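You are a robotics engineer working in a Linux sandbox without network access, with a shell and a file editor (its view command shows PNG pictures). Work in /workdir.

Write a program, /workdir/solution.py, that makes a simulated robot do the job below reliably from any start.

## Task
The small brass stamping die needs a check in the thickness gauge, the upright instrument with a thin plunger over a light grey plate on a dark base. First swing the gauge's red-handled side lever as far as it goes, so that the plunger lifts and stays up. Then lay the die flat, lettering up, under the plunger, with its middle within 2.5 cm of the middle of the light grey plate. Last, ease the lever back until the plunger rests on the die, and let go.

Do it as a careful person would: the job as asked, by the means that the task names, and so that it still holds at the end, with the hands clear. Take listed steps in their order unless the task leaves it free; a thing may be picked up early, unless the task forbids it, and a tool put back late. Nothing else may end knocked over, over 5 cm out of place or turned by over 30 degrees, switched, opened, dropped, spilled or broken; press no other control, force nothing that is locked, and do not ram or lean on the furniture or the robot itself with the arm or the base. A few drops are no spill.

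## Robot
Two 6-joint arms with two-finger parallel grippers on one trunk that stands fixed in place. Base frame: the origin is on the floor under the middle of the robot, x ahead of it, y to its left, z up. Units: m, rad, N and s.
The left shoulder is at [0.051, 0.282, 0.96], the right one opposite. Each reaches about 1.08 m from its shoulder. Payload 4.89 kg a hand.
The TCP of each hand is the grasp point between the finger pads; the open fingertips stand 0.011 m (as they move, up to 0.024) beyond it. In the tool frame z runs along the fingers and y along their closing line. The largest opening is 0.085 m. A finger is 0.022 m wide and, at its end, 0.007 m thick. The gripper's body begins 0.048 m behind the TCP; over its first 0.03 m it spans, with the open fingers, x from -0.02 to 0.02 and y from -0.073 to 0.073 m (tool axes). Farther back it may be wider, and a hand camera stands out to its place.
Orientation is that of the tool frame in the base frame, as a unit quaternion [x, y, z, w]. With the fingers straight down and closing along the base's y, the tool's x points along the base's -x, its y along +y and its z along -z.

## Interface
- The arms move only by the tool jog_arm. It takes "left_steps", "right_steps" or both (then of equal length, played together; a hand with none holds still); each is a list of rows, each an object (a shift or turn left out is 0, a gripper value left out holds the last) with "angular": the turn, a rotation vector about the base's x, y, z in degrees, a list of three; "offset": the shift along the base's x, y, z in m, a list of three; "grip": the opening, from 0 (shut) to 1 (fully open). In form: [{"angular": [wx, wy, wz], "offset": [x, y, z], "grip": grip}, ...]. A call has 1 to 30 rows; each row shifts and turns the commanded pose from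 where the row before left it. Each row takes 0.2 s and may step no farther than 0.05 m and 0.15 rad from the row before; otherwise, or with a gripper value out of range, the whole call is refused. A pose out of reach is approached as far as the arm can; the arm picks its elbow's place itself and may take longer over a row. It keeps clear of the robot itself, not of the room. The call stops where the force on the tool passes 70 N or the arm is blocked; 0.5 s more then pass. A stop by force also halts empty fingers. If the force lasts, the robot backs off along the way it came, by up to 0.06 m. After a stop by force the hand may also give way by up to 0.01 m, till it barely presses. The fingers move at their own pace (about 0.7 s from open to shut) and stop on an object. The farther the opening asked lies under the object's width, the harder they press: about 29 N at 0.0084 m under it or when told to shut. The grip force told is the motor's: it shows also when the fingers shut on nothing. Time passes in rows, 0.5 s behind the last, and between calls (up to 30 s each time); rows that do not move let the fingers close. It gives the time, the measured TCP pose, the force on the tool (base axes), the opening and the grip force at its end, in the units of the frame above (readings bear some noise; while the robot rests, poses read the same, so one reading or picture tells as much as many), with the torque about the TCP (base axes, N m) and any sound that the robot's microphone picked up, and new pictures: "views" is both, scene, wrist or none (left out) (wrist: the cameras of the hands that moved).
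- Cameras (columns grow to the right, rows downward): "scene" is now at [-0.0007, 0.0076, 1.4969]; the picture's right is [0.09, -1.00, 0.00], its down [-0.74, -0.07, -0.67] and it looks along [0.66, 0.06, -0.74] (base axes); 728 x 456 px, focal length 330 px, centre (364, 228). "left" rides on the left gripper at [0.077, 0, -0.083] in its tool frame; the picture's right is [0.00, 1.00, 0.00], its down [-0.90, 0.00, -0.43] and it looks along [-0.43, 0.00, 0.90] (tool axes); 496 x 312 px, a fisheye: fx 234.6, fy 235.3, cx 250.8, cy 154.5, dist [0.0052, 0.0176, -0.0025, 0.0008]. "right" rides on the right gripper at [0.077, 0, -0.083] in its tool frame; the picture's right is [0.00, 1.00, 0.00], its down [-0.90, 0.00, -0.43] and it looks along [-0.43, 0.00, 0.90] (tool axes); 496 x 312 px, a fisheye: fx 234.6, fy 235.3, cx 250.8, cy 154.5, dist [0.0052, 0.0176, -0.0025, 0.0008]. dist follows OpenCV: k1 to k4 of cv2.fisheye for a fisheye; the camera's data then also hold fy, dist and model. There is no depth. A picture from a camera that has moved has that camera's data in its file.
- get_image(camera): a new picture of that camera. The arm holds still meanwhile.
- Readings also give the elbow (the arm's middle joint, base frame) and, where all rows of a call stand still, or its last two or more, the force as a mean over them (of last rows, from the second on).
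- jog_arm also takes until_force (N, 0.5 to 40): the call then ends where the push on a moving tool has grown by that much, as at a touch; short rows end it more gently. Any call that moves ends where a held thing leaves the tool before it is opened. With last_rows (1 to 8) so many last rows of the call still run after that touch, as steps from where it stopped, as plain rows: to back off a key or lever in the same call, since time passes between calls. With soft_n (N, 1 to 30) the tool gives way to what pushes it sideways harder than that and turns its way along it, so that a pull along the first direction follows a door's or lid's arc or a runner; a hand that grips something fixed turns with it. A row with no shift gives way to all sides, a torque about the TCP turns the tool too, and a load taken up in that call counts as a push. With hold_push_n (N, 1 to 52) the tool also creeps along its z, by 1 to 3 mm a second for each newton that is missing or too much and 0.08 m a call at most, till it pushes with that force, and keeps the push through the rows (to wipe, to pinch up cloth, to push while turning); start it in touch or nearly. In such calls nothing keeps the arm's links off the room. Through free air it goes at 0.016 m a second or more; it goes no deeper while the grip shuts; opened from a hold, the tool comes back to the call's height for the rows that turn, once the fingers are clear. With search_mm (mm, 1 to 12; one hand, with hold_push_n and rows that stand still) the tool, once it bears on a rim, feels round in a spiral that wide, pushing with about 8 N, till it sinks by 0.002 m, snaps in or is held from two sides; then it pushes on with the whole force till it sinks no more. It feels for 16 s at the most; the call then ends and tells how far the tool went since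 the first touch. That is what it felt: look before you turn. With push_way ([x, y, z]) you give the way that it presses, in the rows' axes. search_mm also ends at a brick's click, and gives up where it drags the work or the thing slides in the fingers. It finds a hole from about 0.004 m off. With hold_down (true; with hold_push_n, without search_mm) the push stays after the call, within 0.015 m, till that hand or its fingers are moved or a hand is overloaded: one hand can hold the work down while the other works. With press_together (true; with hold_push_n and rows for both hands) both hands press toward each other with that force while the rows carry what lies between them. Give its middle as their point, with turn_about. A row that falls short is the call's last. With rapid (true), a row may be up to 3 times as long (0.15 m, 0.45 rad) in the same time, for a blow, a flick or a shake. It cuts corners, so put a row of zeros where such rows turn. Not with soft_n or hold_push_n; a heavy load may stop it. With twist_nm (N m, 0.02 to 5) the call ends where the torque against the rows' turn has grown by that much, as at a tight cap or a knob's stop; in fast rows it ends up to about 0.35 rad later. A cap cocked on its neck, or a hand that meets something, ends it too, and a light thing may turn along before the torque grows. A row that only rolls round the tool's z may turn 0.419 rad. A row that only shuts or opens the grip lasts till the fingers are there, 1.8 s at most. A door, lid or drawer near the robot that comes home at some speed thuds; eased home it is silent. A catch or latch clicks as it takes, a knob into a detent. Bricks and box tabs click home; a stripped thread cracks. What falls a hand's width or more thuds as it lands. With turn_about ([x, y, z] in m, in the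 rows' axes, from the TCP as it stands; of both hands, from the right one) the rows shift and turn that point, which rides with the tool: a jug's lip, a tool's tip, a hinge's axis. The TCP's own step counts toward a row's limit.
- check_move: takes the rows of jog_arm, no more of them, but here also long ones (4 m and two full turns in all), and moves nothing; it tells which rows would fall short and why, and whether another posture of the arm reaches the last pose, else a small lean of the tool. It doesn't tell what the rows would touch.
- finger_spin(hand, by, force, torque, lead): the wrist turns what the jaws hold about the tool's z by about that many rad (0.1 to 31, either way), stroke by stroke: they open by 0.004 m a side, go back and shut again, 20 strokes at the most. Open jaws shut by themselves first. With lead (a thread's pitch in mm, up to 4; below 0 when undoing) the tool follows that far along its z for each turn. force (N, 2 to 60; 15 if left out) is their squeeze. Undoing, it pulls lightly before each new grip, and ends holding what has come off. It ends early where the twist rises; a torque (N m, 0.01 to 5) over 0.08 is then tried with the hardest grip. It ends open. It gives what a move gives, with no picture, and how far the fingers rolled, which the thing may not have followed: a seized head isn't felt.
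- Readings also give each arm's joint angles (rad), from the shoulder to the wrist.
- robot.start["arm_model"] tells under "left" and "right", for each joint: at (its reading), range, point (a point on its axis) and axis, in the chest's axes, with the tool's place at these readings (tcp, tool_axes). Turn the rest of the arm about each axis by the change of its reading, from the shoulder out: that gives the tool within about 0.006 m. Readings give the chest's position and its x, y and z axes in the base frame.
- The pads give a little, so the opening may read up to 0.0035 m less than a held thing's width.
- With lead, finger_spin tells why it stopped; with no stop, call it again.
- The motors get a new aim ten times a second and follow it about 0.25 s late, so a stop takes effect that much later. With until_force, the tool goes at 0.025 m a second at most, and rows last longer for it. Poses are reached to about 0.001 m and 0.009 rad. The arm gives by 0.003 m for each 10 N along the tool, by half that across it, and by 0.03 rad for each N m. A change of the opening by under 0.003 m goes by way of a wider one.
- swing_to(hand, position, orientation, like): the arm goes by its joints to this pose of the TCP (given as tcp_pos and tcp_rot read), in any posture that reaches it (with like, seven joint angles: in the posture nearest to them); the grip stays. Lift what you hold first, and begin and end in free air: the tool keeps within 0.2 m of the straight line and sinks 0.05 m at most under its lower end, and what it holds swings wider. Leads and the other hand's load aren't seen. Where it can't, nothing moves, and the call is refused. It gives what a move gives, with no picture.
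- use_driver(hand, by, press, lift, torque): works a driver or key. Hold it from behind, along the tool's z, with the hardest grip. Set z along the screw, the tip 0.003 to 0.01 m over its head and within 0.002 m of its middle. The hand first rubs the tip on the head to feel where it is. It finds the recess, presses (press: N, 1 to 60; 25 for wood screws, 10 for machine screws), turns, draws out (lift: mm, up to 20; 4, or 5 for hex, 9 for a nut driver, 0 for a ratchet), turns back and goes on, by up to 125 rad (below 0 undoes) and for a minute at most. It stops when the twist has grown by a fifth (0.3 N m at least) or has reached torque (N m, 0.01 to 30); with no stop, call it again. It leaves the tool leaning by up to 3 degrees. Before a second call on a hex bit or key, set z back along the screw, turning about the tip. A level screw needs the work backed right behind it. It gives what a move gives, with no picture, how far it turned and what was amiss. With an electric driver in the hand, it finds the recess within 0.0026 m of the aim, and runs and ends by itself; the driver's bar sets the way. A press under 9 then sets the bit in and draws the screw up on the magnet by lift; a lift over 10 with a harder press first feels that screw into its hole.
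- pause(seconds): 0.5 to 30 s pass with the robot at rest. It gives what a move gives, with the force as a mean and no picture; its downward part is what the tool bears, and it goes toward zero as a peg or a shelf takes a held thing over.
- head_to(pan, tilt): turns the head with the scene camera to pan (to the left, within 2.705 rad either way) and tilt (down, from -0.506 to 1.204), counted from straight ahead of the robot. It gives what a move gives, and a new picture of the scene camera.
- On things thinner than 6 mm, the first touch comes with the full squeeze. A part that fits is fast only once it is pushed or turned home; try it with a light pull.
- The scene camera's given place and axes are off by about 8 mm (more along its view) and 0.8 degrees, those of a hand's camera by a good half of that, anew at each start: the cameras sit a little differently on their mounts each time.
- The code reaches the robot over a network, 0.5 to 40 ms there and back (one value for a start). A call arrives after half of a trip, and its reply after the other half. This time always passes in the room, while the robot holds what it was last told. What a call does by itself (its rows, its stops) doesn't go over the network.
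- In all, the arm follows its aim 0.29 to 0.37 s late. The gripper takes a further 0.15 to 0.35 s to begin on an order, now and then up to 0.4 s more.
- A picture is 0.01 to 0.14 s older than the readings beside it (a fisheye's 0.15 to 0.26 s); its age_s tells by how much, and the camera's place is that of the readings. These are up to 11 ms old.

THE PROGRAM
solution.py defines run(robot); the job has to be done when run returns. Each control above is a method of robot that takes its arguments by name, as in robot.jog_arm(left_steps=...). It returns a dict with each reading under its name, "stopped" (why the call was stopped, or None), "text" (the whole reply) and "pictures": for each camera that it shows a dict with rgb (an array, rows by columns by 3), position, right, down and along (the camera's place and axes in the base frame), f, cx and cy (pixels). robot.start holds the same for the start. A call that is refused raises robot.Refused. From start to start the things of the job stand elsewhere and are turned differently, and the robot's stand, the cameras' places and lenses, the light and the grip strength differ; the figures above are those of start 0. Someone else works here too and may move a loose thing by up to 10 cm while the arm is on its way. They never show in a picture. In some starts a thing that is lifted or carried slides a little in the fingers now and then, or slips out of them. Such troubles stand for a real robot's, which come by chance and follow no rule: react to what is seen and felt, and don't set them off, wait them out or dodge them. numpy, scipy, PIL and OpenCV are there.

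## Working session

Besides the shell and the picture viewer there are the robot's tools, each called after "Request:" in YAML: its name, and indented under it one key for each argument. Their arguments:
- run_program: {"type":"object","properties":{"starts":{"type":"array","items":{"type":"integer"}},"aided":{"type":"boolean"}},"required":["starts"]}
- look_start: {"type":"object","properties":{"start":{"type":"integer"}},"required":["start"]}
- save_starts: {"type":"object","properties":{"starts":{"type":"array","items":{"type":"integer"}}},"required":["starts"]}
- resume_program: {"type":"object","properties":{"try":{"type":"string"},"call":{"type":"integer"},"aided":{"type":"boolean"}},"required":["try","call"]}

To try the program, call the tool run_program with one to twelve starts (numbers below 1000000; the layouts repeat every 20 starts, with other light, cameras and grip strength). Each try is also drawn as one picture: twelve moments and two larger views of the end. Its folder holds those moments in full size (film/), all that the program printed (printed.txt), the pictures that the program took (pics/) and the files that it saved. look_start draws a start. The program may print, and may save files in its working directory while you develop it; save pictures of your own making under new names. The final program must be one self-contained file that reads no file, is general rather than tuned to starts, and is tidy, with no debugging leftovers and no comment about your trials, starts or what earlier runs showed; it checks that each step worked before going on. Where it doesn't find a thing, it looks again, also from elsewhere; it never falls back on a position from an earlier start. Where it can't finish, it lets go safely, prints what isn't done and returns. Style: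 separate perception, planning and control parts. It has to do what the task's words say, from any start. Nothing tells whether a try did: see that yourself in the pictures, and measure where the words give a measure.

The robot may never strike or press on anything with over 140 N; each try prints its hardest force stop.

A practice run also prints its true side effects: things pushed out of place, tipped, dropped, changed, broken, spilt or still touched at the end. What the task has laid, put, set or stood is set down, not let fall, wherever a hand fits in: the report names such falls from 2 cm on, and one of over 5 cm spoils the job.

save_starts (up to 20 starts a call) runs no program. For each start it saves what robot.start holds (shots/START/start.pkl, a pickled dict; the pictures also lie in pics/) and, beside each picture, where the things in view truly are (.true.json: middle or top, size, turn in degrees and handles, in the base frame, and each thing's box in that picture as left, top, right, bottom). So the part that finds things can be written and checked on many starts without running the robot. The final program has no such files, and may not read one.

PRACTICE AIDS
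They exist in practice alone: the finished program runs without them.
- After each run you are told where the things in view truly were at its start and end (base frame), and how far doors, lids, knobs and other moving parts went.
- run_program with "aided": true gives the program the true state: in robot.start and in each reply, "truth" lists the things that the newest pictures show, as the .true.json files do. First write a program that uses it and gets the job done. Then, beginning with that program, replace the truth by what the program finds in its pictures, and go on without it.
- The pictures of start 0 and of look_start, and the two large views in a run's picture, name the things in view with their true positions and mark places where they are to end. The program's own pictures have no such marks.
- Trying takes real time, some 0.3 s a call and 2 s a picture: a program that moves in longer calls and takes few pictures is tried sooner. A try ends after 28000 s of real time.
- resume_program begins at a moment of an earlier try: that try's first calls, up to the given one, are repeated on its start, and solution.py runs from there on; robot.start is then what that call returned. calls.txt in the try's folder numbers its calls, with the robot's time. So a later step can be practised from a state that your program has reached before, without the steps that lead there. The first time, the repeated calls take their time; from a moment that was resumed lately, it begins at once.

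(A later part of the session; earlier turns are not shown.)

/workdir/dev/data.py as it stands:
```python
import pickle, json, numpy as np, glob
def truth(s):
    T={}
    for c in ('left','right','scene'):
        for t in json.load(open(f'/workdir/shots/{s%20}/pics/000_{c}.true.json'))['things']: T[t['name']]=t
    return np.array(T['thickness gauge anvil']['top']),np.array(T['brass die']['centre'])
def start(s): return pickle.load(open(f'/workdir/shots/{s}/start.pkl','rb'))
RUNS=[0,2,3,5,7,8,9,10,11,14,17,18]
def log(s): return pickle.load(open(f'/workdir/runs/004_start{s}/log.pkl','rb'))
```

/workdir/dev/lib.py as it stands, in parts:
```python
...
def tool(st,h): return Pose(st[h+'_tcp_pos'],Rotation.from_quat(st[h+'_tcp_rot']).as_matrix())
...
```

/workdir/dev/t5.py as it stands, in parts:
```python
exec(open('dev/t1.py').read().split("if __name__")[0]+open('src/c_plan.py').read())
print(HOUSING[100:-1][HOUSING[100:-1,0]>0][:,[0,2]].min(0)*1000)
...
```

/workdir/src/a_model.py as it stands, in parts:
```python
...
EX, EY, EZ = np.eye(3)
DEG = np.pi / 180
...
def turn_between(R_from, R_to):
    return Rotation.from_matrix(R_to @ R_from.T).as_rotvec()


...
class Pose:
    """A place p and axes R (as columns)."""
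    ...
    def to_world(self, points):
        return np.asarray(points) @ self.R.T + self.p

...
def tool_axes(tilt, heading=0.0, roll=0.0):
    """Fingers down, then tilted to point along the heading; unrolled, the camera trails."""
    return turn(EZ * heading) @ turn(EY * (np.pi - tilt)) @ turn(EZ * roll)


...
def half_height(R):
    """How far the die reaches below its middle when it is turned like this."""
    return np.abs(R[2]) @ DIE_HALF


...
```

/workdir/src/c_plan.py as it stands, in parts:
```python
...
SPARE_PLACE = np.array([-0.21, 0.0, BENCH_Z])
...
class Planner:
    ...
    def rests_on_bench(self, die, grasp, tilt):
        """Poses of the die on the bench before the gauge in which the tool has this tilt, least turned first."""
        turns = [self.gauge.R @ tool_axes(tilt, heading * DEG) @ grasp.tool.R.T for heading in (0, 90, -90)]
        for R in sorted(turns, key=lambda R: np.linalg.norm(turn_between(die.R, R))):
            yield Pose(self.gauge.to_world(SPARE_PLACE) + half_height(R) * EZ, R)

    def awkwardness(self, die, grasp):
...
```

```bash
cd /workdir && cat src/b_percep.py; cat dev/build.sh dev/tail.py
```

```text
# =============================================================================
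# Perception
# =============================================================================

MOUNT_SPREAD = np.array([0.005] * 3 + [0.008] * 3)
Sighting = namedtuple("Sighting", "pose score")

# How freely a fit may shift and turn the die in its own axes.
ALONG_ITS_FACE = np.array([0.03, 0.03, 0.0003, 0.002, 0.002, 0.5])
ANY_WAY = np.array([0.02, 0.02, 0.02, 0.3, 0.3, 0.3])


class View:
    """One picture: its camera model and white-balanced colour maps."""

    def __init__(self, picture, tool=None, gap=WIDEST, mount=np.zeros(6)):
        self.tool, self.gap = tool, gap
        self.given = Pose(picture["position"], np.column_stack([picture[k] for k in ("right", "down", "along")]))
        self.focal = np.array([picture["f"], picture.get("fy", picture["f"])])
        self.centre = np.array([picture["cx"], picture["cy"]])
        self.dist = picture["dist"] if picture.get("model") == "fisheye" else None
        self.size = np.array(picture["rgb"].shape[1::-1])
        self.maps = self._colour_maps(picture["rgb"])
        self.set_mount(mount)

    @staticmethod
    def _colour_maps(rgb):
        rgb = cv2.GaussianBlur(rgb.astype(np.float32), (0, 0), 0.7) + 0.5
        level = rgb.mean(2)
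        neutral = (np.ptp(rgb, axis=2) < 0.3 * level) & (level >= np.percentile(level, 55))
        rgb /= np.median(rgb[neutral], axis=0) if neutral.any() else level.max()
        hue, sat, val = cv2.split(cv2.cvtColor(rgb, cv2.COLOR_RGB2HSV))
        warm, blue = rgb[..., :2].min(2), rgb[..., 2]
        maps = {"light": rgb.mean(2), "yellowness": warm - blue, "brassiness": warm - 1.5 * blue,
                "red": ((hue < 14) | (hue > 345)) & (sat > 0.45) & (val > 0.2),
                "yellow": (hue > 42) & (hue < 60) & (sat > 0.45) & (val > 0.5),
                "brass": (hue > 34) & (hue < 47) & (sat > 0.38) & (val > 0.12),
                "dark": (sat < 0.3) & (val > 0.16) & (val < 0.47),
                "grey": (sat < 0.15) & (val > 0.42) & (val < 0.8),
                "pale": (sat < 0.25) & (val > 0.6)}
        return {name: m.astype(np.float32) for name, m in maps.items()}

    def set_mount(self, mount):
        """Correct the camera's place by a shift and a turn in its own axes."""
        self.camera = self.given @ Pose(mount[:3], turn(mount[3:]))

    def _bend(self, theta):
        return 1 + sum(k * theta ** (2 * i + 2) for i, k in enumerate(self.dist))

    def project(self, points):
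        c = self.camera.to_local(points)
        if self.dist is None:
            return self.centre + self.focal * c[..., :2] / np.maximum(c[..., 2:], 1e-3)
        theta = np.arctan2(np.linalg.norm(c[..., :2], axis=-1, keepdims=True), c[..., 2:])
        return self.centre + self.focal * unit(c[..., :2]) * theta * self._bend(theta)

    def rays(self, uv):
        flat = (np.asarray(uv, float) - self.centre) / self.focal
        radius = np.linalg.norm(flat, axis=-1, keepdims=True)
        theta = np.arctan(radius)
        if self.dist is not None:
            for _ in range(8):
                theta = radius / self._bend(theta)
        return np.concatenate([unit(flat) * np.sin(theta), np.cos(theta)], -1) @ self.camera.R.T

    def on_level(self, uv, height):
        """Where the pixels' rays meet a horizontal plane."""
        rays = self.rays(uv)
        return self.camera.p + rays * (height - self.camera.p[2]) / np.minimum(rays[..., 2:], -0.02)

    def in_frame(self, uv, margin=3):
        inside = ((uv >= margin) & (uv <= self.size - 1 - margin)).all(-1)
        if self.dist is not None:
            inside &= np.linalg.norm(uv - self.centre, axis=-1) < 0.52 * self.size[0]
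        return inside

    def sees(self, points, pad=0.003):
        """Which points are in the picture and not behind this camera's own fingers."""
        seen = self.in_frame(self.project(points))
        if self.tool is not None:
            fingers = finger_boxes(self.gap) + [[-pad], [pad]]
            seen &= ~hidden_by(fingers, self.tool.to_local(self.camera.p), self.tool.to_local(points))
        return seen

    def sample(self, name, uv):
        return map_coordinates(self.maps[name], [uv[..., 1], uv[..., 0]], order=1, mode="nearest")

    def blobs(self, name, least):
        """Outlines of the patches of one colour."""
        mask = cv2.morphologyEx(self.maps[name].astype(np.uint8), cv2.MORPH_CLOSE, np.ones((3, 3), np.uint8))
        outlines = cv2.findContours(mask, cv2.RETR_EXTERNAL, cv2.CHAIN_APPROX_NONE)[0]
        return [c[:, 0].astype(float) for c in outlines if cv2.contourArea(c) >= least]

    def edges(self, name, points, along, inward, reach, least):
        """Near each model edge point, the steepest inward rise of a map: found, pixel, normal."""
        uv = self.project(points)
        tangent = unit(self.project(points + 1e-3 * along) - uv)
        normal = tangent[:, ::-1] * [1, -1]
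        normal *= np.sign(((self.project(points + 1e-3 * inward) - uv) * normal).sum(1, keepdims=True))
        steps = np.arange(-reach - 1.5, reach + 1.51, 0.5)
        line = uv[:, None] + steps[:, None] * normal[:, None]
        profile = np.mean([self.sample(name, line + s * tangent[:, None]) for s in (-1, 0, 1)], axis=0)
        rise = profile[:, 4:] - profile[:, :-4]
        best = 1 + rise[:, 1:-1].argmax(1)
        before, peak, after = (rise[np.arange(len(best)), best + k] for k in (-1, 0, 1))
        found = (peak > least) & (peak >= before) & (peak >= after)
        shift = steps[best + 2] + 0.25 * (before - after) / np.minimum(before - 2 * peak + after, -1e-6)
        return found, uv + shift[:, None] * normal, normal


def best_of(sightings):
    return max(sightings, key=lambda sighting: sighting.score, default=Sighting(None, 0.0))


def edge_misses(pose, matches):
    """In pixels, how far model edge points of a thing at this pose lie from the edges found for them."""
    return np.concatenate([((view.project(pose.to_world(points)) - uv) * normal).sum(1)
                           for view, points, uv, normal in matches])


def softened(misses, scale):
    """Misses shrunk so that a few far ones do not pull a least-squares fit."""
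    return scale * np.sign(misses) * np.sqrt(np.log1p((misses / scale) ** 2))


def rectangle_edges(middle, u, v, half_u, half_v):
    """Points on a rectangle's sides, with the directions along the side and inward."""
    rows = [(np.array(middle) + side * hb * b + t * ha * a, a, -side * b)
            for a, ha, b, hb in ((u, half_u, v, half_v), (v, half_v, u, half_u))
            for side in (-1, 1) for t in np.linspace(-0.8, 0.8, 10)]
    return [np.array(column) for column in zip(*rows)]


def spread(xs, ys, zs):
    return np.array(list(itertools.product(xs, ys, zs)), float)


# Outlines of the plate, the label and the display: map, least contrast, edge points.
GAUGE_OUTLINES = [("light", 0.05, rectangle_edges((0, 0, -0.0015), EX, EY, 0.0555, 0.0652)),
                  ("yellowness", 0.12, rectangle_edges((-0.0153, 0, 0.1521), EY, EZ, 0.0397, 0.0401)),
                  ("light", 0.15, rectangle_edges((-0.0171, 0, 0.2226), EY, EZ, 0.0378, 0.0133))]

# Where the gauge shows which colour.
GAUGE_COLOURS = [("red", spread([-0.04], [-0.08, -0.093, -0.107, -0.12], [0.162])),
                 ("red", spread([-0.028], [-0.006, 0.006], [0.152])),
                 ("yellow", spread([-0.015], [-0.031, 0.031], [0.135, 0.15, 0.165, 0.185])),
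                 ("grey", spread([-0.04, -0.015], [-0.05, -0.02, 0.02, 0.05], [0.0])),
                 ("dark", spread([-0.075], [-0.075, -0.03, 0.03, 0.075], [BASE_Z])),
                 ("dark", spread([-0.05, 0.0], [-0.09, 0.09], [BASE_Z])),
                 ("pale", spread([-0.07, 0.0], [-0.15, 0.15], [BENCH_Z]))]


def gauge_likeness(view, places, yaws):
    """For many gauge poses at once: the share of its colours that the picture shows."""
    cos, sin = np.cos(yaws)[:, None], np.sin(yaws)[:, None]
    total = 0.0
    for name, points in GAUGE_COLOURS:
        x, y, z = points.T
        uv = view.project(places[:, None] + np.stack([cos * x - sin * y, sin * x + cos * y, 0 * cos + z], -1))
        soft = cv2.GaussianBlur(cv2.dilate(view.maps[name], np.ones((3, 3))), (0, 0), 1.5)
        column, row = np.moveaxis(np.clip(np.round(uv), 0, view.size - 1).astype(int), -1, 0)
        total = total + (np.minimum(1.3 * soft[row, column], 1) * view.in_frame(uv)).mean(1)
    return total / len(GAUGE_COLOURS)


def knob_rays(view):
    """Directions to red patches that have yellow round them."""
    for outline in view.blobs("red", 6):
        middle = outline.mean(0)
        if view.sample("yellow", middle + 1.6 * (outline - middle)).mean() > 0.15:
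            yield view.rays(middle)


def find_gauge(views):
    """Rough pose of the gauge: its colours are tried along the ray to every red knob."""
    depths, yaws = (g.ravel() for g in np.meshgrid(np.geomspace(0.15, 1.8, 160), np.arange(-72, 73, 6) * DEG))
    offsets = np.column_stack([KNOB_MIDDLE[0] * np.cos(yaws), KNOB_MIDDLE[0] * np.sin(yaws),
                               np.full(len(yaws), KNOB_MIDDLE[2])])
    best = best_of([])
    for view in views:
        for ray in knob_rays(view):
            places = view.camera.p + depths[:, None] * ray - offsets
            likeness = np.array([gauge_likeness(v, places, yaws) for v in views])
            scores = (likeness.max(0) + likeness.mean(0)) / 2
            if scores.max() > best.score:
                weights = np.exp((scores - scores.max()) / 0.02)
                pose = upright(np.average(places, 0, weights), np.average(yaws, 0, weights))
                best = Sighting(pose, scores.max())
    return best


def fit_gauge(views, guess, lever=0.0):
    """Gauge pose and camera mount that lay the gauge's outlines on one hand's pictures.

    Returns the sighting, scored by the share of outline points that fit, and the mount.
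    """
    def apply(x):
        for view in views:
            view.set_mount(x[4:])
        return upright(x[:3], x[3])

    def cost(x):
        return np.concatenate([softened(edge_misses(apply(x), matches), reach / 4), x[4:] / MOUNT_SPREAD])

    x = np.concatenate([guess.p, [bearing(guess.R[:, 0])], np.zeros(6)])
    for reach in (14, 9, 6, 3, 2):
        gauge, matches, expected = apply(x), [], 0
        for view, (name, least, (points, along, inward)) in itertools.product(views, GAUGE_OUTLINES):
            world = gauge.to_world(points)
            seen = view.sees(world, 0.005) & ~hidden_by(gauge_boxes(lever)[2:], gauge.to_local(view.camera.p), points)
            found, uv, normal = view.edges(name, world, along @ gauge.R.T, inward @ gauge.R.T, reach, least)
            matches.append((view, points[seen & found], uv[seen & found], normal[seen & found]))
            expected += seen.sum()
        x = least_squares(cost, x, x_scale=1e-3, max_nfev=30).x
    gauge = apply(x)
    score = (np.abs(edge_misses(gauge, matches)) < 1.0).sum() / max(expected, 60 * len(views))
    return Sighting(gauge, score), x[4:]


def find_lever(view, gauge):
    """The lever's angle, from where the red handle lies on its arc; None if it isn't seen."""
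    angles = np.arange(-10, 75, 0.25) * DEG
    points = gauge.to_world([handle_middle(a) + spread([0], np.linspace(-0.022, 0.022, 9), [0]) for a in angles])
    red = (view.sample("red", view.project(points)) * view.in_frame(view.project(points))).mean(1)
    if red.max() < 0.4:
        return None
    on_handle = red > 0.6 * red.max()
    return float(np.median(angles[on_handle]))


def die_outline(die, eye):
    """Points on the rounded edges that bound the die as seen from the eye: points, along, inward."""
    eye, rows = die.to_local(eye), []
    for axis, signs in itertools.product(range(3), itertools.product((-1, 1), repeat=2)):
        along, outward = np.eye(3)[axis], np.insert(signs, axis, 0)
        core = outward * (DIE_HALF - DIE_ROUNDING)
        if np.sum((eye - core) * outward > 0) == 1:
            normal = unit(np.cross(along, eye - core))
            normal *= np.sign(normal @ outward)
            rows += [(core + DIE_ROUNDING * normal + t * (DIE_HALF[axis] - DIE_ROUNDING) * along, along, -normal)
                     for t in np.linspace(-0.88, 0.88, 3 if axis == 2 else 10)]
    return [np.array(column) for column in zip(*rows)]


def off_label(die, eye, points):
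    """Which points of the die are seen clear of its paper label."""
    eye = die.to_local(eye)
    label = np.array([(LABEL_HALF * (-1, 1, -1) - (0.002, 0, 0.003), LABEL_HALF + (0.002, 0.001, 0.002))])
    return ~hidden_by(label, eye, eye + 1.1 * (points - eye)) | (eye[1] < DIE_HALF[1])


def brass_outline(die, eye):
    """The bounds of the brass that shows: the die's outline, and its label's where that faces the eye."""
    outline = die_outline(die, eye)
    outline = [column[off_label(die, eye, outline[0])] for column in outline]
    if die.to_local(eye)[1] < 2 * DIE_HALF[1]:
        return outline
    points, along, inward = rectangle_edges(LABEL_HALF * EY, EX, EZ, LABEL_HALF[0], LABEL_HALF[2])
    toward_eye = die.to_local(eye)[2] * inward[:, 2] < 0
    keep = toward_eye | ((inward[:, 0] != 0) & (np.abs(points[:, 2]) < 0.001))
    return [np.concatenate([a, b[keep]]) for a, b in zip(outline, (points, along, -inward))]


def fit_die(views, guess, freedom, gauge, lever):
    """Pose that lays the die's outline on the pictures, with its label on either side.

    freedom: how far it may shift along and turn about the guess's own three axes.
    """
    return best_of(fit_outline(views, guess @ upright(np.zeros(3), yaw), freedom, gauge, lever) for yaw in (0, np.pi))


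def fit_outline(views, guess, freedom, gauge, lever):
    """Pull the outline onto the brass edges near it; scored by the share of it that they bear out."""
    def pose_of(x):
        return guess @ Pose(x[:3] * freedom[:3], turn(x[3:] * freedom[3:]))

    def visible(view, points):
        return view.sees(points, 0.001) & ~hidden_by(boxes, gauge.to_local(view.camera.p), gauge.to_local(points))

    def cost(x):
        return np.concatenate([softened(edge_misses(pose_of(x), matches), max(0.7, reach / 4)), x])

    x, boxes = np.zeros(6), gauge_boxes(lever)
    for slack in (0.012, 0.008, 0.004, 0.002, 0.002):
        die, matches, expected, total = pose_of(x), [], 0, 0
        for view in views:
            reach = np.clip(round(slack * view.focal[0] / np.linalg.norm(die.p - view.camera.p)), 2, 24)
            points, along, inward = brass_outline(die, view.camera.p)
            world = die.to_world(points)
            found, uv, normal = view.edges("brassiness", world, along @ die.R.T, inward @ die.R.T, reach, 0.05)
            brass_inside = np.maximum(view.sample("brass", uv + 2 * normal), view.sample("brass", uv + 4 * normal))
            seen = visible(view, world)
            found &= seen & (brass_inside > 0.4)
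            matches.append((view, points[found], uv[found], normal[found]))
            expected, total = expected + seen.sum(), total + len(seen)
        x = least_squares(cost, x, max_nfev=30).x
    die = pose_of(x)
    on_edge = (np.abs(edge_misses(die, matches)) < max(1.2, reach / 2)).sum() / max(expected, 0.6 * total)
    return Sighting(die, on_edge * np.mean([die_fill(view, die, visible) for view in views]))


def die_fill(view, die, visible):
    """1 where the die's outline is full of brass and has none round it, else less."""
    points = die_outline(die, view.camera.p)[0]
    inner = np.concatenate([0.35 * points, 0.7 * points])
    inner = die.to_world(inner[off_label(die, view.camera.p, inner)])
    outer = die.to_world(points * (1 + 0.009 / DIE_HALF))
    inner, outer = view.project(inner[view.sees(inner)]), view.project(outer[visible(view, outer)])
    if len(inner) < 8 or len(outer) < 4:
        return 0.0
    around = np.max([view.sample(name, outer) for name in ("brass", "yellow", "red")], axis=0)
    return view.sample("brass", inner).mean() * (1 - around.mean())


def find_flat_die(view, gauge, lever):
    """The brass patch that is most like the die lying flat on the bench or the gauge."""
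    sightings = []
    for outline, level in itertools.product(view.blobs("brass", 25), (0.0, BASE_Z, BENCH_Z)):
        height = gauge.p[2] + level + DIE_HALF[2]
        ground = view.on_level(outline, height + 0.003)[:, :2].astype(np.float32)
        middle, (length, width), yaw = cv2.minAreaRect(ground)
        if length < width:
            length, width, yaw = width, length, yaw + 90
        if (view.in_frame(outline).all() and 0.045 < length < 0.13 and 0.03 < width < 0.09
                and support_height(gauge.to_local([*middle, height])) == level):
            for quarter in (0, 90) if width > 0.75 * length else (0,):
                guess = upright([*middle, height], (yaw + quarter) * DEG)
                sightings.append(fit_die([view], guess, ALONG_ITS_FACE, gauge, lever))
    return best_of(sightings)


def brass_cone(view, near):
    """Rays round the large brass patch that is seen nearest to a point; None if there is none near it."""
    cones = [view.rays(outline) for outline in view.blobs("brass", 120)]
    misses = [np.linalg.norm(np.cross(unit(cone.mean(0)), near - view.camera.p)) for cone in cones]
    return cones[np.argmin(misses)] if cones and min(misses) < 0.15 else None


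def find_leaning_die(views, near, gauge, lever):
    """The die's pose however it lies: the turn whose widths match those of its patch in several views."""
    patches = [(view, brass_cone(view, near)) for view in views]
    patches = [(view, cone, unit(cone.mean(0))) for view, cone in patches if cone is not None]
    if len(patches) < 2:
        return best_of([])
    across = [np.eye(3) - np.outer(axis, axis) for _, _, axis in patches]
    middle = np.linalg.solve(sum(across), sum(A @ view.camera.p for A, (view, _, _) in zip(across, patches)))
    angles = spread(range(0, 360, 15), range(5, 91, 10), range(0, 180, 10))
    turns, misfit = Rotation.from_euler("ZYZ", angles, degrees=True).as_matrix(), 0.0
    for view, cone, axis in patches:
        sides = turn(np.outer(np.arange(0, 180, 15) * DEG, axis)) @ unit(np.cross(axis, view.camera.R[:, 0]))
        widths = np.ptp(cone @ sides.T, axis=0) * np.linalg.norm(middle - view.camera.p)
        misfit = misfit + np.abs(2 * (np.abs(sides @ turns) @ (DIE_HALF - DIE_ROUNDING) + DIE_ROUNDING) - widths).sum(1)
    guesses = []
    for R in turns[np.argsort(misfit)[:200]]:
        if len(guesses) < 4 and all(np.abs(np.diag(R.T @ other)).min() < np.cos(20 * DEG) for other in guesses):
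            guesses.append(R)
    return best_of(fit_die([view for view, _, _ in patches], Pose(middle, R), ANY_WAY, gauge, lever) for R in guesses)


def shows_lettering(view, die):
    """Whether the middle band of the die's z face has the light and dark strokes of letters."""
    grid = spread(np.linspace(-0.029, 0.029, 59), np.linspace(-0.008, 0.008, 17), [DIE_HALF[2]]).reshape(59, 17, 3)
    light = view.sample("light", view.project(die.to_world(grid)))
    return (light / gaussian_filter1d(light, 5, axis=0)).std(0).mean() > 0.018
#!/bin/bash
cd /workdir
python - "$1" <<'PY'
import glob,sys
s="\n\n\n".join(open(f).read().strip("\n") for f in sorted(glob.glob("src/*.py")))+"\n"
if sys.argv[1]=="dev": s+=open("dev/tail.py").read()
else: s="".join(l for l in s.splitlines(True) if not l.strip().startswith("note("))
open("solution.py","w").write(s)
PY
python -c "import ast;ast.parse(open('solution.py').read())" && wc -l solution.py


# ---- dev
import pickle as _pk
_LOG = []
def note(*a):
    _TXT.append("# " + " ".join(str(np.round(x, 4) if isinstance(x, (float, np.ndarray)) else x) for x in a))
_look, _jog, _run = Hand.look, Hand._jog, run
def _look2(self):
    self._jog(2 * STILL)
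    r = self.robot.get_image(camera=self.side)
    _LOG.append((self.side, r["pictures"][self.side], {k: v for k, v in self.readings.items() if k not in ("pictures", "arm_model")}, r.get("truth"), self.mount))
    _TXT.append("LOOK %d" % (len(_LOG) - 1))
    return View(r["pictures"][self.side], self.pose, self.gap, self.mount)
_TXT = []
def _jog2(self, rows, **o):
    s = _jog(self, rows, **o)
    r = self.readings
    _TXT.append("%5.1f %s n=%d %s p=%s gap=%.4f F=%s mF=%s %s %s" % (r["t"], self.side[0], len(rows), o.get("until_force", ""), r[self.side + "_tcp_pos"], self.gap, r[self.side + "_wrist_force"], r.get(self.side + "_mean force"), s or "", [l for l in r["text"].split("\n") if "sound" in l or "hear" in l] or ""))
    if s and not o: print("STOP", s)
    return s
Hand.look, Hand._jog = _look2, _jog2
_init = Job.__init__
_J = []
def _init2(self, robot):
    _init(self, robot); _J.append(self)
Job.__init__ = _init2
def run(robot):
    try:
        _run(robot)
    finally:
        g = _J[0].planner.gauge if _J and _J[0].planner else None
        _pk.dump((_LOG, g and (g.p, g.R)), open("log.pkl", "wb"))
        open("jog.txt", "w").write("\n".join(_TXT))
```

```bash
cd /workdir && cat dev/t10.py; echo ------; cat dev/t11.py; echo -----; cat dev/t9.py; cat dev/tr.py; cat dev/mkdrop.py dev/drop.py; ls runs
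```

```text
# planner coverage over tumbled die poses, following the moves to the end
exec(open('dev/lib.py').read())
rng=np.random.default_rng(int(sys.argv[1])); N=int(sys.argv[2]); res={}
skin=box_skin(-DIE_HALF+0.0005,DIE_HALF-0.0005,0.003)
def drop(xy,R):
    pts=skin@R.T+[*xy,0]; h=np.array([support_height(p) for p in pts]); gap=pts[:,2]-h
    return Pose([*xy,-gap.min()+0.0005],R),gap-gap.min(),h
def sample(kind):
    while True:
        yaw=turn(EZ*rng.uniform(0,2*np.pi)); flip=turn(EX*np.pi*rng.integers(2))
        xy=np.array([rng.uniform(-0.2,-0.1),rng.uniform(-0.12,0.12)])
        if kind=='down': R=yaw@turn(EX*np.pi)
        if kind=='side': R=yaw@turn(EX*np.pi/2)
        if kind=='end': R=yaw@turn(EY*np.pi/2)
        if kind=='lean':
            R=turn(EY*-rng.uniform(20,70)*DEG)@turn(EZ*(rng.integers(4)*np.pi/2+rng.normal()*0.1))@flip; xy[0]=rng.uniform(-0.135,-0.1); xy[1]*=0.5
        if kind=='plate':
            R=turn(EY*-rng.uniform(6,16)*DEG)@turn(EZ*(rng.integers(4)*np.pi/2+rng.normal()*0.15)); xy=np.array([rng.uniform(-0.09,-0.055),rng.normal()*0.01])
        if kind=='onplate':
            R=turn(EZ*(rng.integers(4)*np.pi/2+rng.normal()*0.15)); xy=np.array([rng.uniform(-0.055,0.025),rng.normal()*0.012])
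        die,gap,h=drop(xy,R)
        if kind in('lean','plate'):
            if len(set(h[gap<0.002]))==2: return die
        elif kind=='onplate' or (h==BENCH_Z).all(): return die
for n in range(N):
  for kind in ('down','side','end','lean','plate','onplate'):
    s=rng.integers(20); A,D=truth(s); d=start(s)
    ch=Chain(d['arm_model']['left'],Pose(d['chest position'],np.array(d['chest axes']).T))
    P=Planner(ch,upright(A,0)); P.lever=LEVER_SWING
    path,q0=next(P.routes(tool(d,'left'),np.array(d['left_joint angles']),P.hub(),WIDEST))
    die=first=P.gauge@sample(kind); seq=''; t=time.time()
    for k in range(6):
        for l in P.lookouts(die.p):
            r=next(P.routes(P.hub(),q0,l,WIDEST),None)
            if r: lk,q=l,r[1]; break
        m=next(P.moves(lk,q,die),None)
        if m is None: seq+='X'; break
        m=m[0]; die=(m.landing[-1]@m.approach[-1].inverse()@die).shifted(-LANDING_HEIGHT*EZ)
        if die.p[2]>A[2]: seq+='D'; break
        seq+='s' if abs(die.R[2,2])<0.5 else 'f' if die.R[2,2]>0 else 'd'
    res[kind,seq]=res.get((kind,seq),0)+1
    if seq[-1]!='D' or time.time()-t>8: print(s,kind,(first.p-A)*1000,np.round(first.R[:,0],2).tolist(),np.round(first.R[:,2],2).tolist(),seq,'%.1fs'%(time.time()-t))
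print(sorted(res.items()))
------
# from the spare place: which stand-up moves are feasible, per layout and die yaw
exec(open('dev/lib.py').read())
for s in (11,18,8,3,5,10):
    A,D=truth(s); d=start(s)
    ch=Chain(d['arm_model']['left'],Pose(d['chest position'],np.array(d['chest axes']).T))
    P=Planner(ch,upright(A,0)); P.lever=LEVER_SWING
    path,q0=next(P.routes(tool(d,'left'),np.array(d['left_joint angles']),P.hub(),WIDEST))
    out=[]
    for yaw in (0,90):
        die=P.gauge@upright(SPARE_PLACE+DIE_HALF[2]*EZ,yaw*DEG)@OTHER_SIDE_UP
        lk=next(P.lookouts(die.p)); q=next(P.routes(P.hub(),q0,lk,WIDEST))[1]
        m=next(P.moves(lk,q,die))[0]
        out.append((yaw,np.round(m.approach[-1].R[:,2],1).tolist(),np.round(m.landing[-1].R[:,2],1).tolist(),round((m.landing[-1]@m.approach[-1].inverse()@die).R[2,2],1)))
    print(s,out)
-----
# planner coverage over random flat die poses
exec(open('dev/lib.py').read())
rng=np.random.default_rng(int(sys.argv[1])); N=int(sys.argv[2]); res={}
for n in range(N):
    s=rng.integers(20); A,D=truth(s); d=start(s)
    ch=Chain(d['arm_model']['left'],Pose(d['chest position'],np.array(d['chest axes']).T))
    P=Planner(ch,upright(A,0)); P.lever=LEVER_SWING
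    path,q=next(P.routes(tool(d,'left'),np.array(d['left_joint angles']),P.hub(),WIDEST))
    while True:
        a=rng.uniform(0,2*np.pi); p=D+rng.uniform(0.03,0.1)*np.array([np.cos(a),np.sin(a),0])
        die=upright(p,np.pi/2+rng.uniform(-0.6,0.6))
        if distance_to(np.array([BASE]),P.gauge.to_local(die.to_world(box_skin(-DIE_HALF,DIE_HALF)))).min()>0.002 and p[0]>0.28: break
    lk=None
    for l in P.lookouts(p):
        r=next(P.routes(P.hub(),q,l,WIDEST),None)
        if r: lk,q=l,r[1]; break
    t=time.time(); m=next(P.moves(lk,q,die),None) if lk else None
    kind='nolook' if lk is None else 'none' if m is None else 'direct' if m[0].landing[-1].p[2]>A[2]+0.015 else 'stage'
    res[kind]=res.get(kind,0)+1
    if kind!='direct' or time.time()-t>3: print(s,(p-A)[:2]*1000,round(yawerr(die)),kind,'%.1fs'%(time.time()-t))
print(res)
import sys,pickle,numpy as np,re
for r in sys.argv[1:]:
    L,g=pickle.load(open(f'runs/{r}/log.pkl','rb')); print('==',r)
    last=None
    for l in open(f'runs/{r}/jog.txt').read().split('\n'):
        if l.startswith('LOOK'):
            i=int(l.split()[1])
            for t in L[i][3] or []:
                if t['name']=='brass die':
                    c=(tuple(np.round((np.array(t['centre'])-g[0])*1000).astype(int).tolist()),t['yaw'],t['tilt'])
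                    if c!=last: print('  TRUE',i,*c)
                    last=c
        elif l.startswith('#'):
            if not re.match('# (lever|gauge)',l):
                l=re.sub(r'-?\d+\.\d*(e-\d+)?',lambda m:'%.3g'%round(float(m.group(0)),3),l); print(' ',re.sub(' +',' ',l[2:]))
        elif 'left the' in l or ('stopped' in l and ' 3.0 ' not in l):
            p=np.array(eval(re.search(r'p=(\[.*?\])',l).group(1)))
            print('  STOP',l[:16],np.round((p-g[0])*1000),re.search(r"gap=\S+",l).group(0),re.search(r'row \d+',l).group(0),'lost' if 'left the' in l else 'force', l[l.rfind('['):] if 'sound' in l else '')
import sys; sys.path.insert(0,'dev')
from data import *
spec=eval(sys.argv[1])
open('solution.py','a').write(open('dev/drop.py').read()+"DROPS = %r\n"%{round(float(truth(s)[1][0]),3):v for s,v in spec.items()})

# ---- dev: let the die go on purpose to exercise the recovery
_carry, _n = Job.carry_die, []
def _carry2(self, move):
    if _n: return _carry(self, move)
    _n.append(1)
    d0 = [t for t in self.robot.start["truth"] if t["name"] == "brass die"][0]["centre"][0]
    x, y, yaw, up = DROPS[round(d0, 3)]
    hand = self.hand
    in_hand = move.approach[-1].inverse() @ self.die
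    hand.follow(move.carry[:3], step=0.015)
    held = hand.pose @ in_hand
    g = self.planner.gauge
    want = Pose(g.to_world((x, y, 0.018 + up)), turn(EZ * yaw * DEG) @ held.R)
    hand.follow([want @ in_hand.inverse()], step=0.015)
    hand.set_gap(WIDEST)
    self.die = want
    raise Trouble("dropped on purpose")
Job.carry_die = _carry2
002_start1
003_start1
004_start0
004_start10
004_start11
004_start14
004_start17
004_start18
004_start2
004_start3
004_start5
004_start7
004_start8
004_start9
006_start1
006_start2
007_start0
007_start1
007_start3
007_start4
007_start5
007_start6
007_start7
007_start8
008_start12
008_start13
008_start15
008_start16
008_start19
```

```bash
cd /workdir && python - <<'E'
p='src/c_plan.py'; s=open(p).read()
old='''        turns = [self.gauge.R @ tool_axes(tilt, heading * DEG) @ grasp.tool.R.T for heading in (0, 90, -90)]
        for R in sorted(turns, key=lambda R: np.linalg.norm(turn_between(die.R, R))):
            yield Pose(self.gauge.to_world(SPARE_PLACE) + half_height(R) * EZ, R)
'''
new='''        def turned(R):
            return np.linalg.norm(turn_between(die.R, R))

        turns = [self.gauge.R @ tool_axes(tilt, heading * DEG) @ grasp.tool.R.T for heading in (0, 90, -90)]
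        for R in sorted(turns, key=turned):
            rest = Pose(self.gauge.to_world(SPARE_PLACE) + half_height(R) * EZ, R)
            if turned(R) > 30 * DEG or np.linalg.norm(rest.p - die.p) > 0.03:
                yield rest
'''
assert old in s; s=s.replace(old,new)
s=s.replace('"""Poses of the die on the bench before the gauge in which the tool has this tilt, least turned first."""','"""New poses of the die on the bench before the gauge in which the tool has this tilt, least turned first."""')
open(p,'w').write(s)
E
cat dev/lib.py; (timeout 500 python dev/t11.py &  timeout 500 python dev/t10.py 5 12; wait)
```

```text
import sys,time,glob; sys.path.insert(0,'dev')
from data import *
exec(''.join(open(f).read()+'\n' for f in sorted(glob.glob('src/*.py'))))
np.set_printoptions(precision=1,suppress=True,linewidth=200)
def tool(st,h): return Pose(st[h+'_tcp_pos'],Rotation.from_quat(st[h+'_tcp_rot']).as_matrix())
def mk(e,mount=None):
    c,p,st=e[:3]; return View(p,tool(st,c),st[c+'_finger_gap'],(e[4] if len(e)>4 else np.zeros(6)) if mount is None else mount)
def sviews(s):
    d=start(s); return [View(d['pictures']['scene'])]+[View(d['pictures'][h],tool(d,h)) for h in('left','right')]
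def yawerr(P): return (bearing(P.R[:,0])/DEG)%180-90
def runlog(r):
    L,g=pickle.load(open(f'runs/{r}/log.pkl','rb')); return L,(Pose(*g) if g else None)
def tdie(e):
    t=[t for t in (e[3] or []) if t['name']=='brass die']
    return upright(t[0]['centre'],t[0]['yaw']*DEG) if t else None
def crop(e,v,centre,poses,half=(60,40),k=5):
    im=e[1]['rgb'][...,::-1]; im=cv2.copyMakeBorder(im,200,200,200,200,0)
    c=np.clip(v.project(centre).astype(int),0,v.size); x0,y0=c[0]-half[0],c[1]-half[1]
    im=cv2.resize(im[y0+200:y0+200+2*half[1],x0+200:x0+200+2*half[0]],None,fx=k,fy=k,interpolation=cv2.INTER_CUBIC)
    im=np.clip(im*1.5,0,255).astype(np.uint8)
    for pts,col in poses:
        for q in v.project(pts): cv2.circle(im,tuple(((q-[x0,y0]+0.5)*k-0.5).astype(int)),2,col,-1)
    return im
def sheet(ims,cols):
    ims=list(ims)
    while len(ims)%cols: ims.append(0*ims[0])
    cv2.imwrite('dev/a.png',np.vstack([np.hstack(ims[i:i+cols]) for i in range(0,len(ims),cols)]))
def box_corners(lo, hi): return np.array(list(itertools.product(*zip(lo, hi))))
def note(*a): pass
11 [(0, [0.0, 0.7, -0.7], [-0.0, -0.7, -0.7], np.float64(0.0)), (90, [0.0, 0.0, -1.0], [0.0, 0.0, -1.0], np.float64(-1.0))]
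18 [(0, [0.0, 0.7, -0.7], [-0.0, -0.7, -0.7], np.float64(0.0)), (90, [0.7, -0.0, -0.7], [-0.0, 0.7, -0.7], np.float64(0.0))]
8 [(0, [0.0, 0.7, -0.7], [-0.0, -0.7, -0.7], np.float64(0.0)), (90, [0.7, -0.0, -0.7], [-0.0, 0.7, -0.7], np.float64(0.0))]
3 [(0, [0.0, 0.7, -0.7], [-0.0, -0.7, -0.7], np.float64(0.0)), (90, [0.7, -0.0, -0.7], [-0.0, 0.7, -0.7], np.float64(0.0))]
5 [(0, [0.0, 0.7, -0.7], [-0.0, -0.7, -0.7], np.float64(0.0)), (90, [0.7, -0.0, -0.7], [-0.0, 0.7, -0.7], np.float64(0.0))]
10 [(0, [0.0, 0.7, -0.7], [-0.0, -0.7, -0.7], np.float64(0.0)), (90, [0.7, -0.0, -0.7], [-0.0, 0.7, -0.7], np.float64(0.0))]
18 side [-135.7   75.2  -15.5] [0.96, 0.29, 0.0] [0.29, -0.96, 0.0] X 4.8s
[(('down', 'dsD'), 2), (('down', 'sD'), 10), (('end', 'D'), 10), (('end', 'dsD'), 2), (('lean', 'D'), 1), (('lean', 'dsD'), 6), (('lean', 'fD'), 5), (('onplate', 'D'), 12), (('plate', 'D'), 11), (('plate', 'fD'), 1), (('side', 'D'), 4), (('side', 'X'), 1), (('side', 'dsD'), 7)]
```

```bash
cd /workdir && dev/build.sh dev
```

```text
1224 solution.py
```

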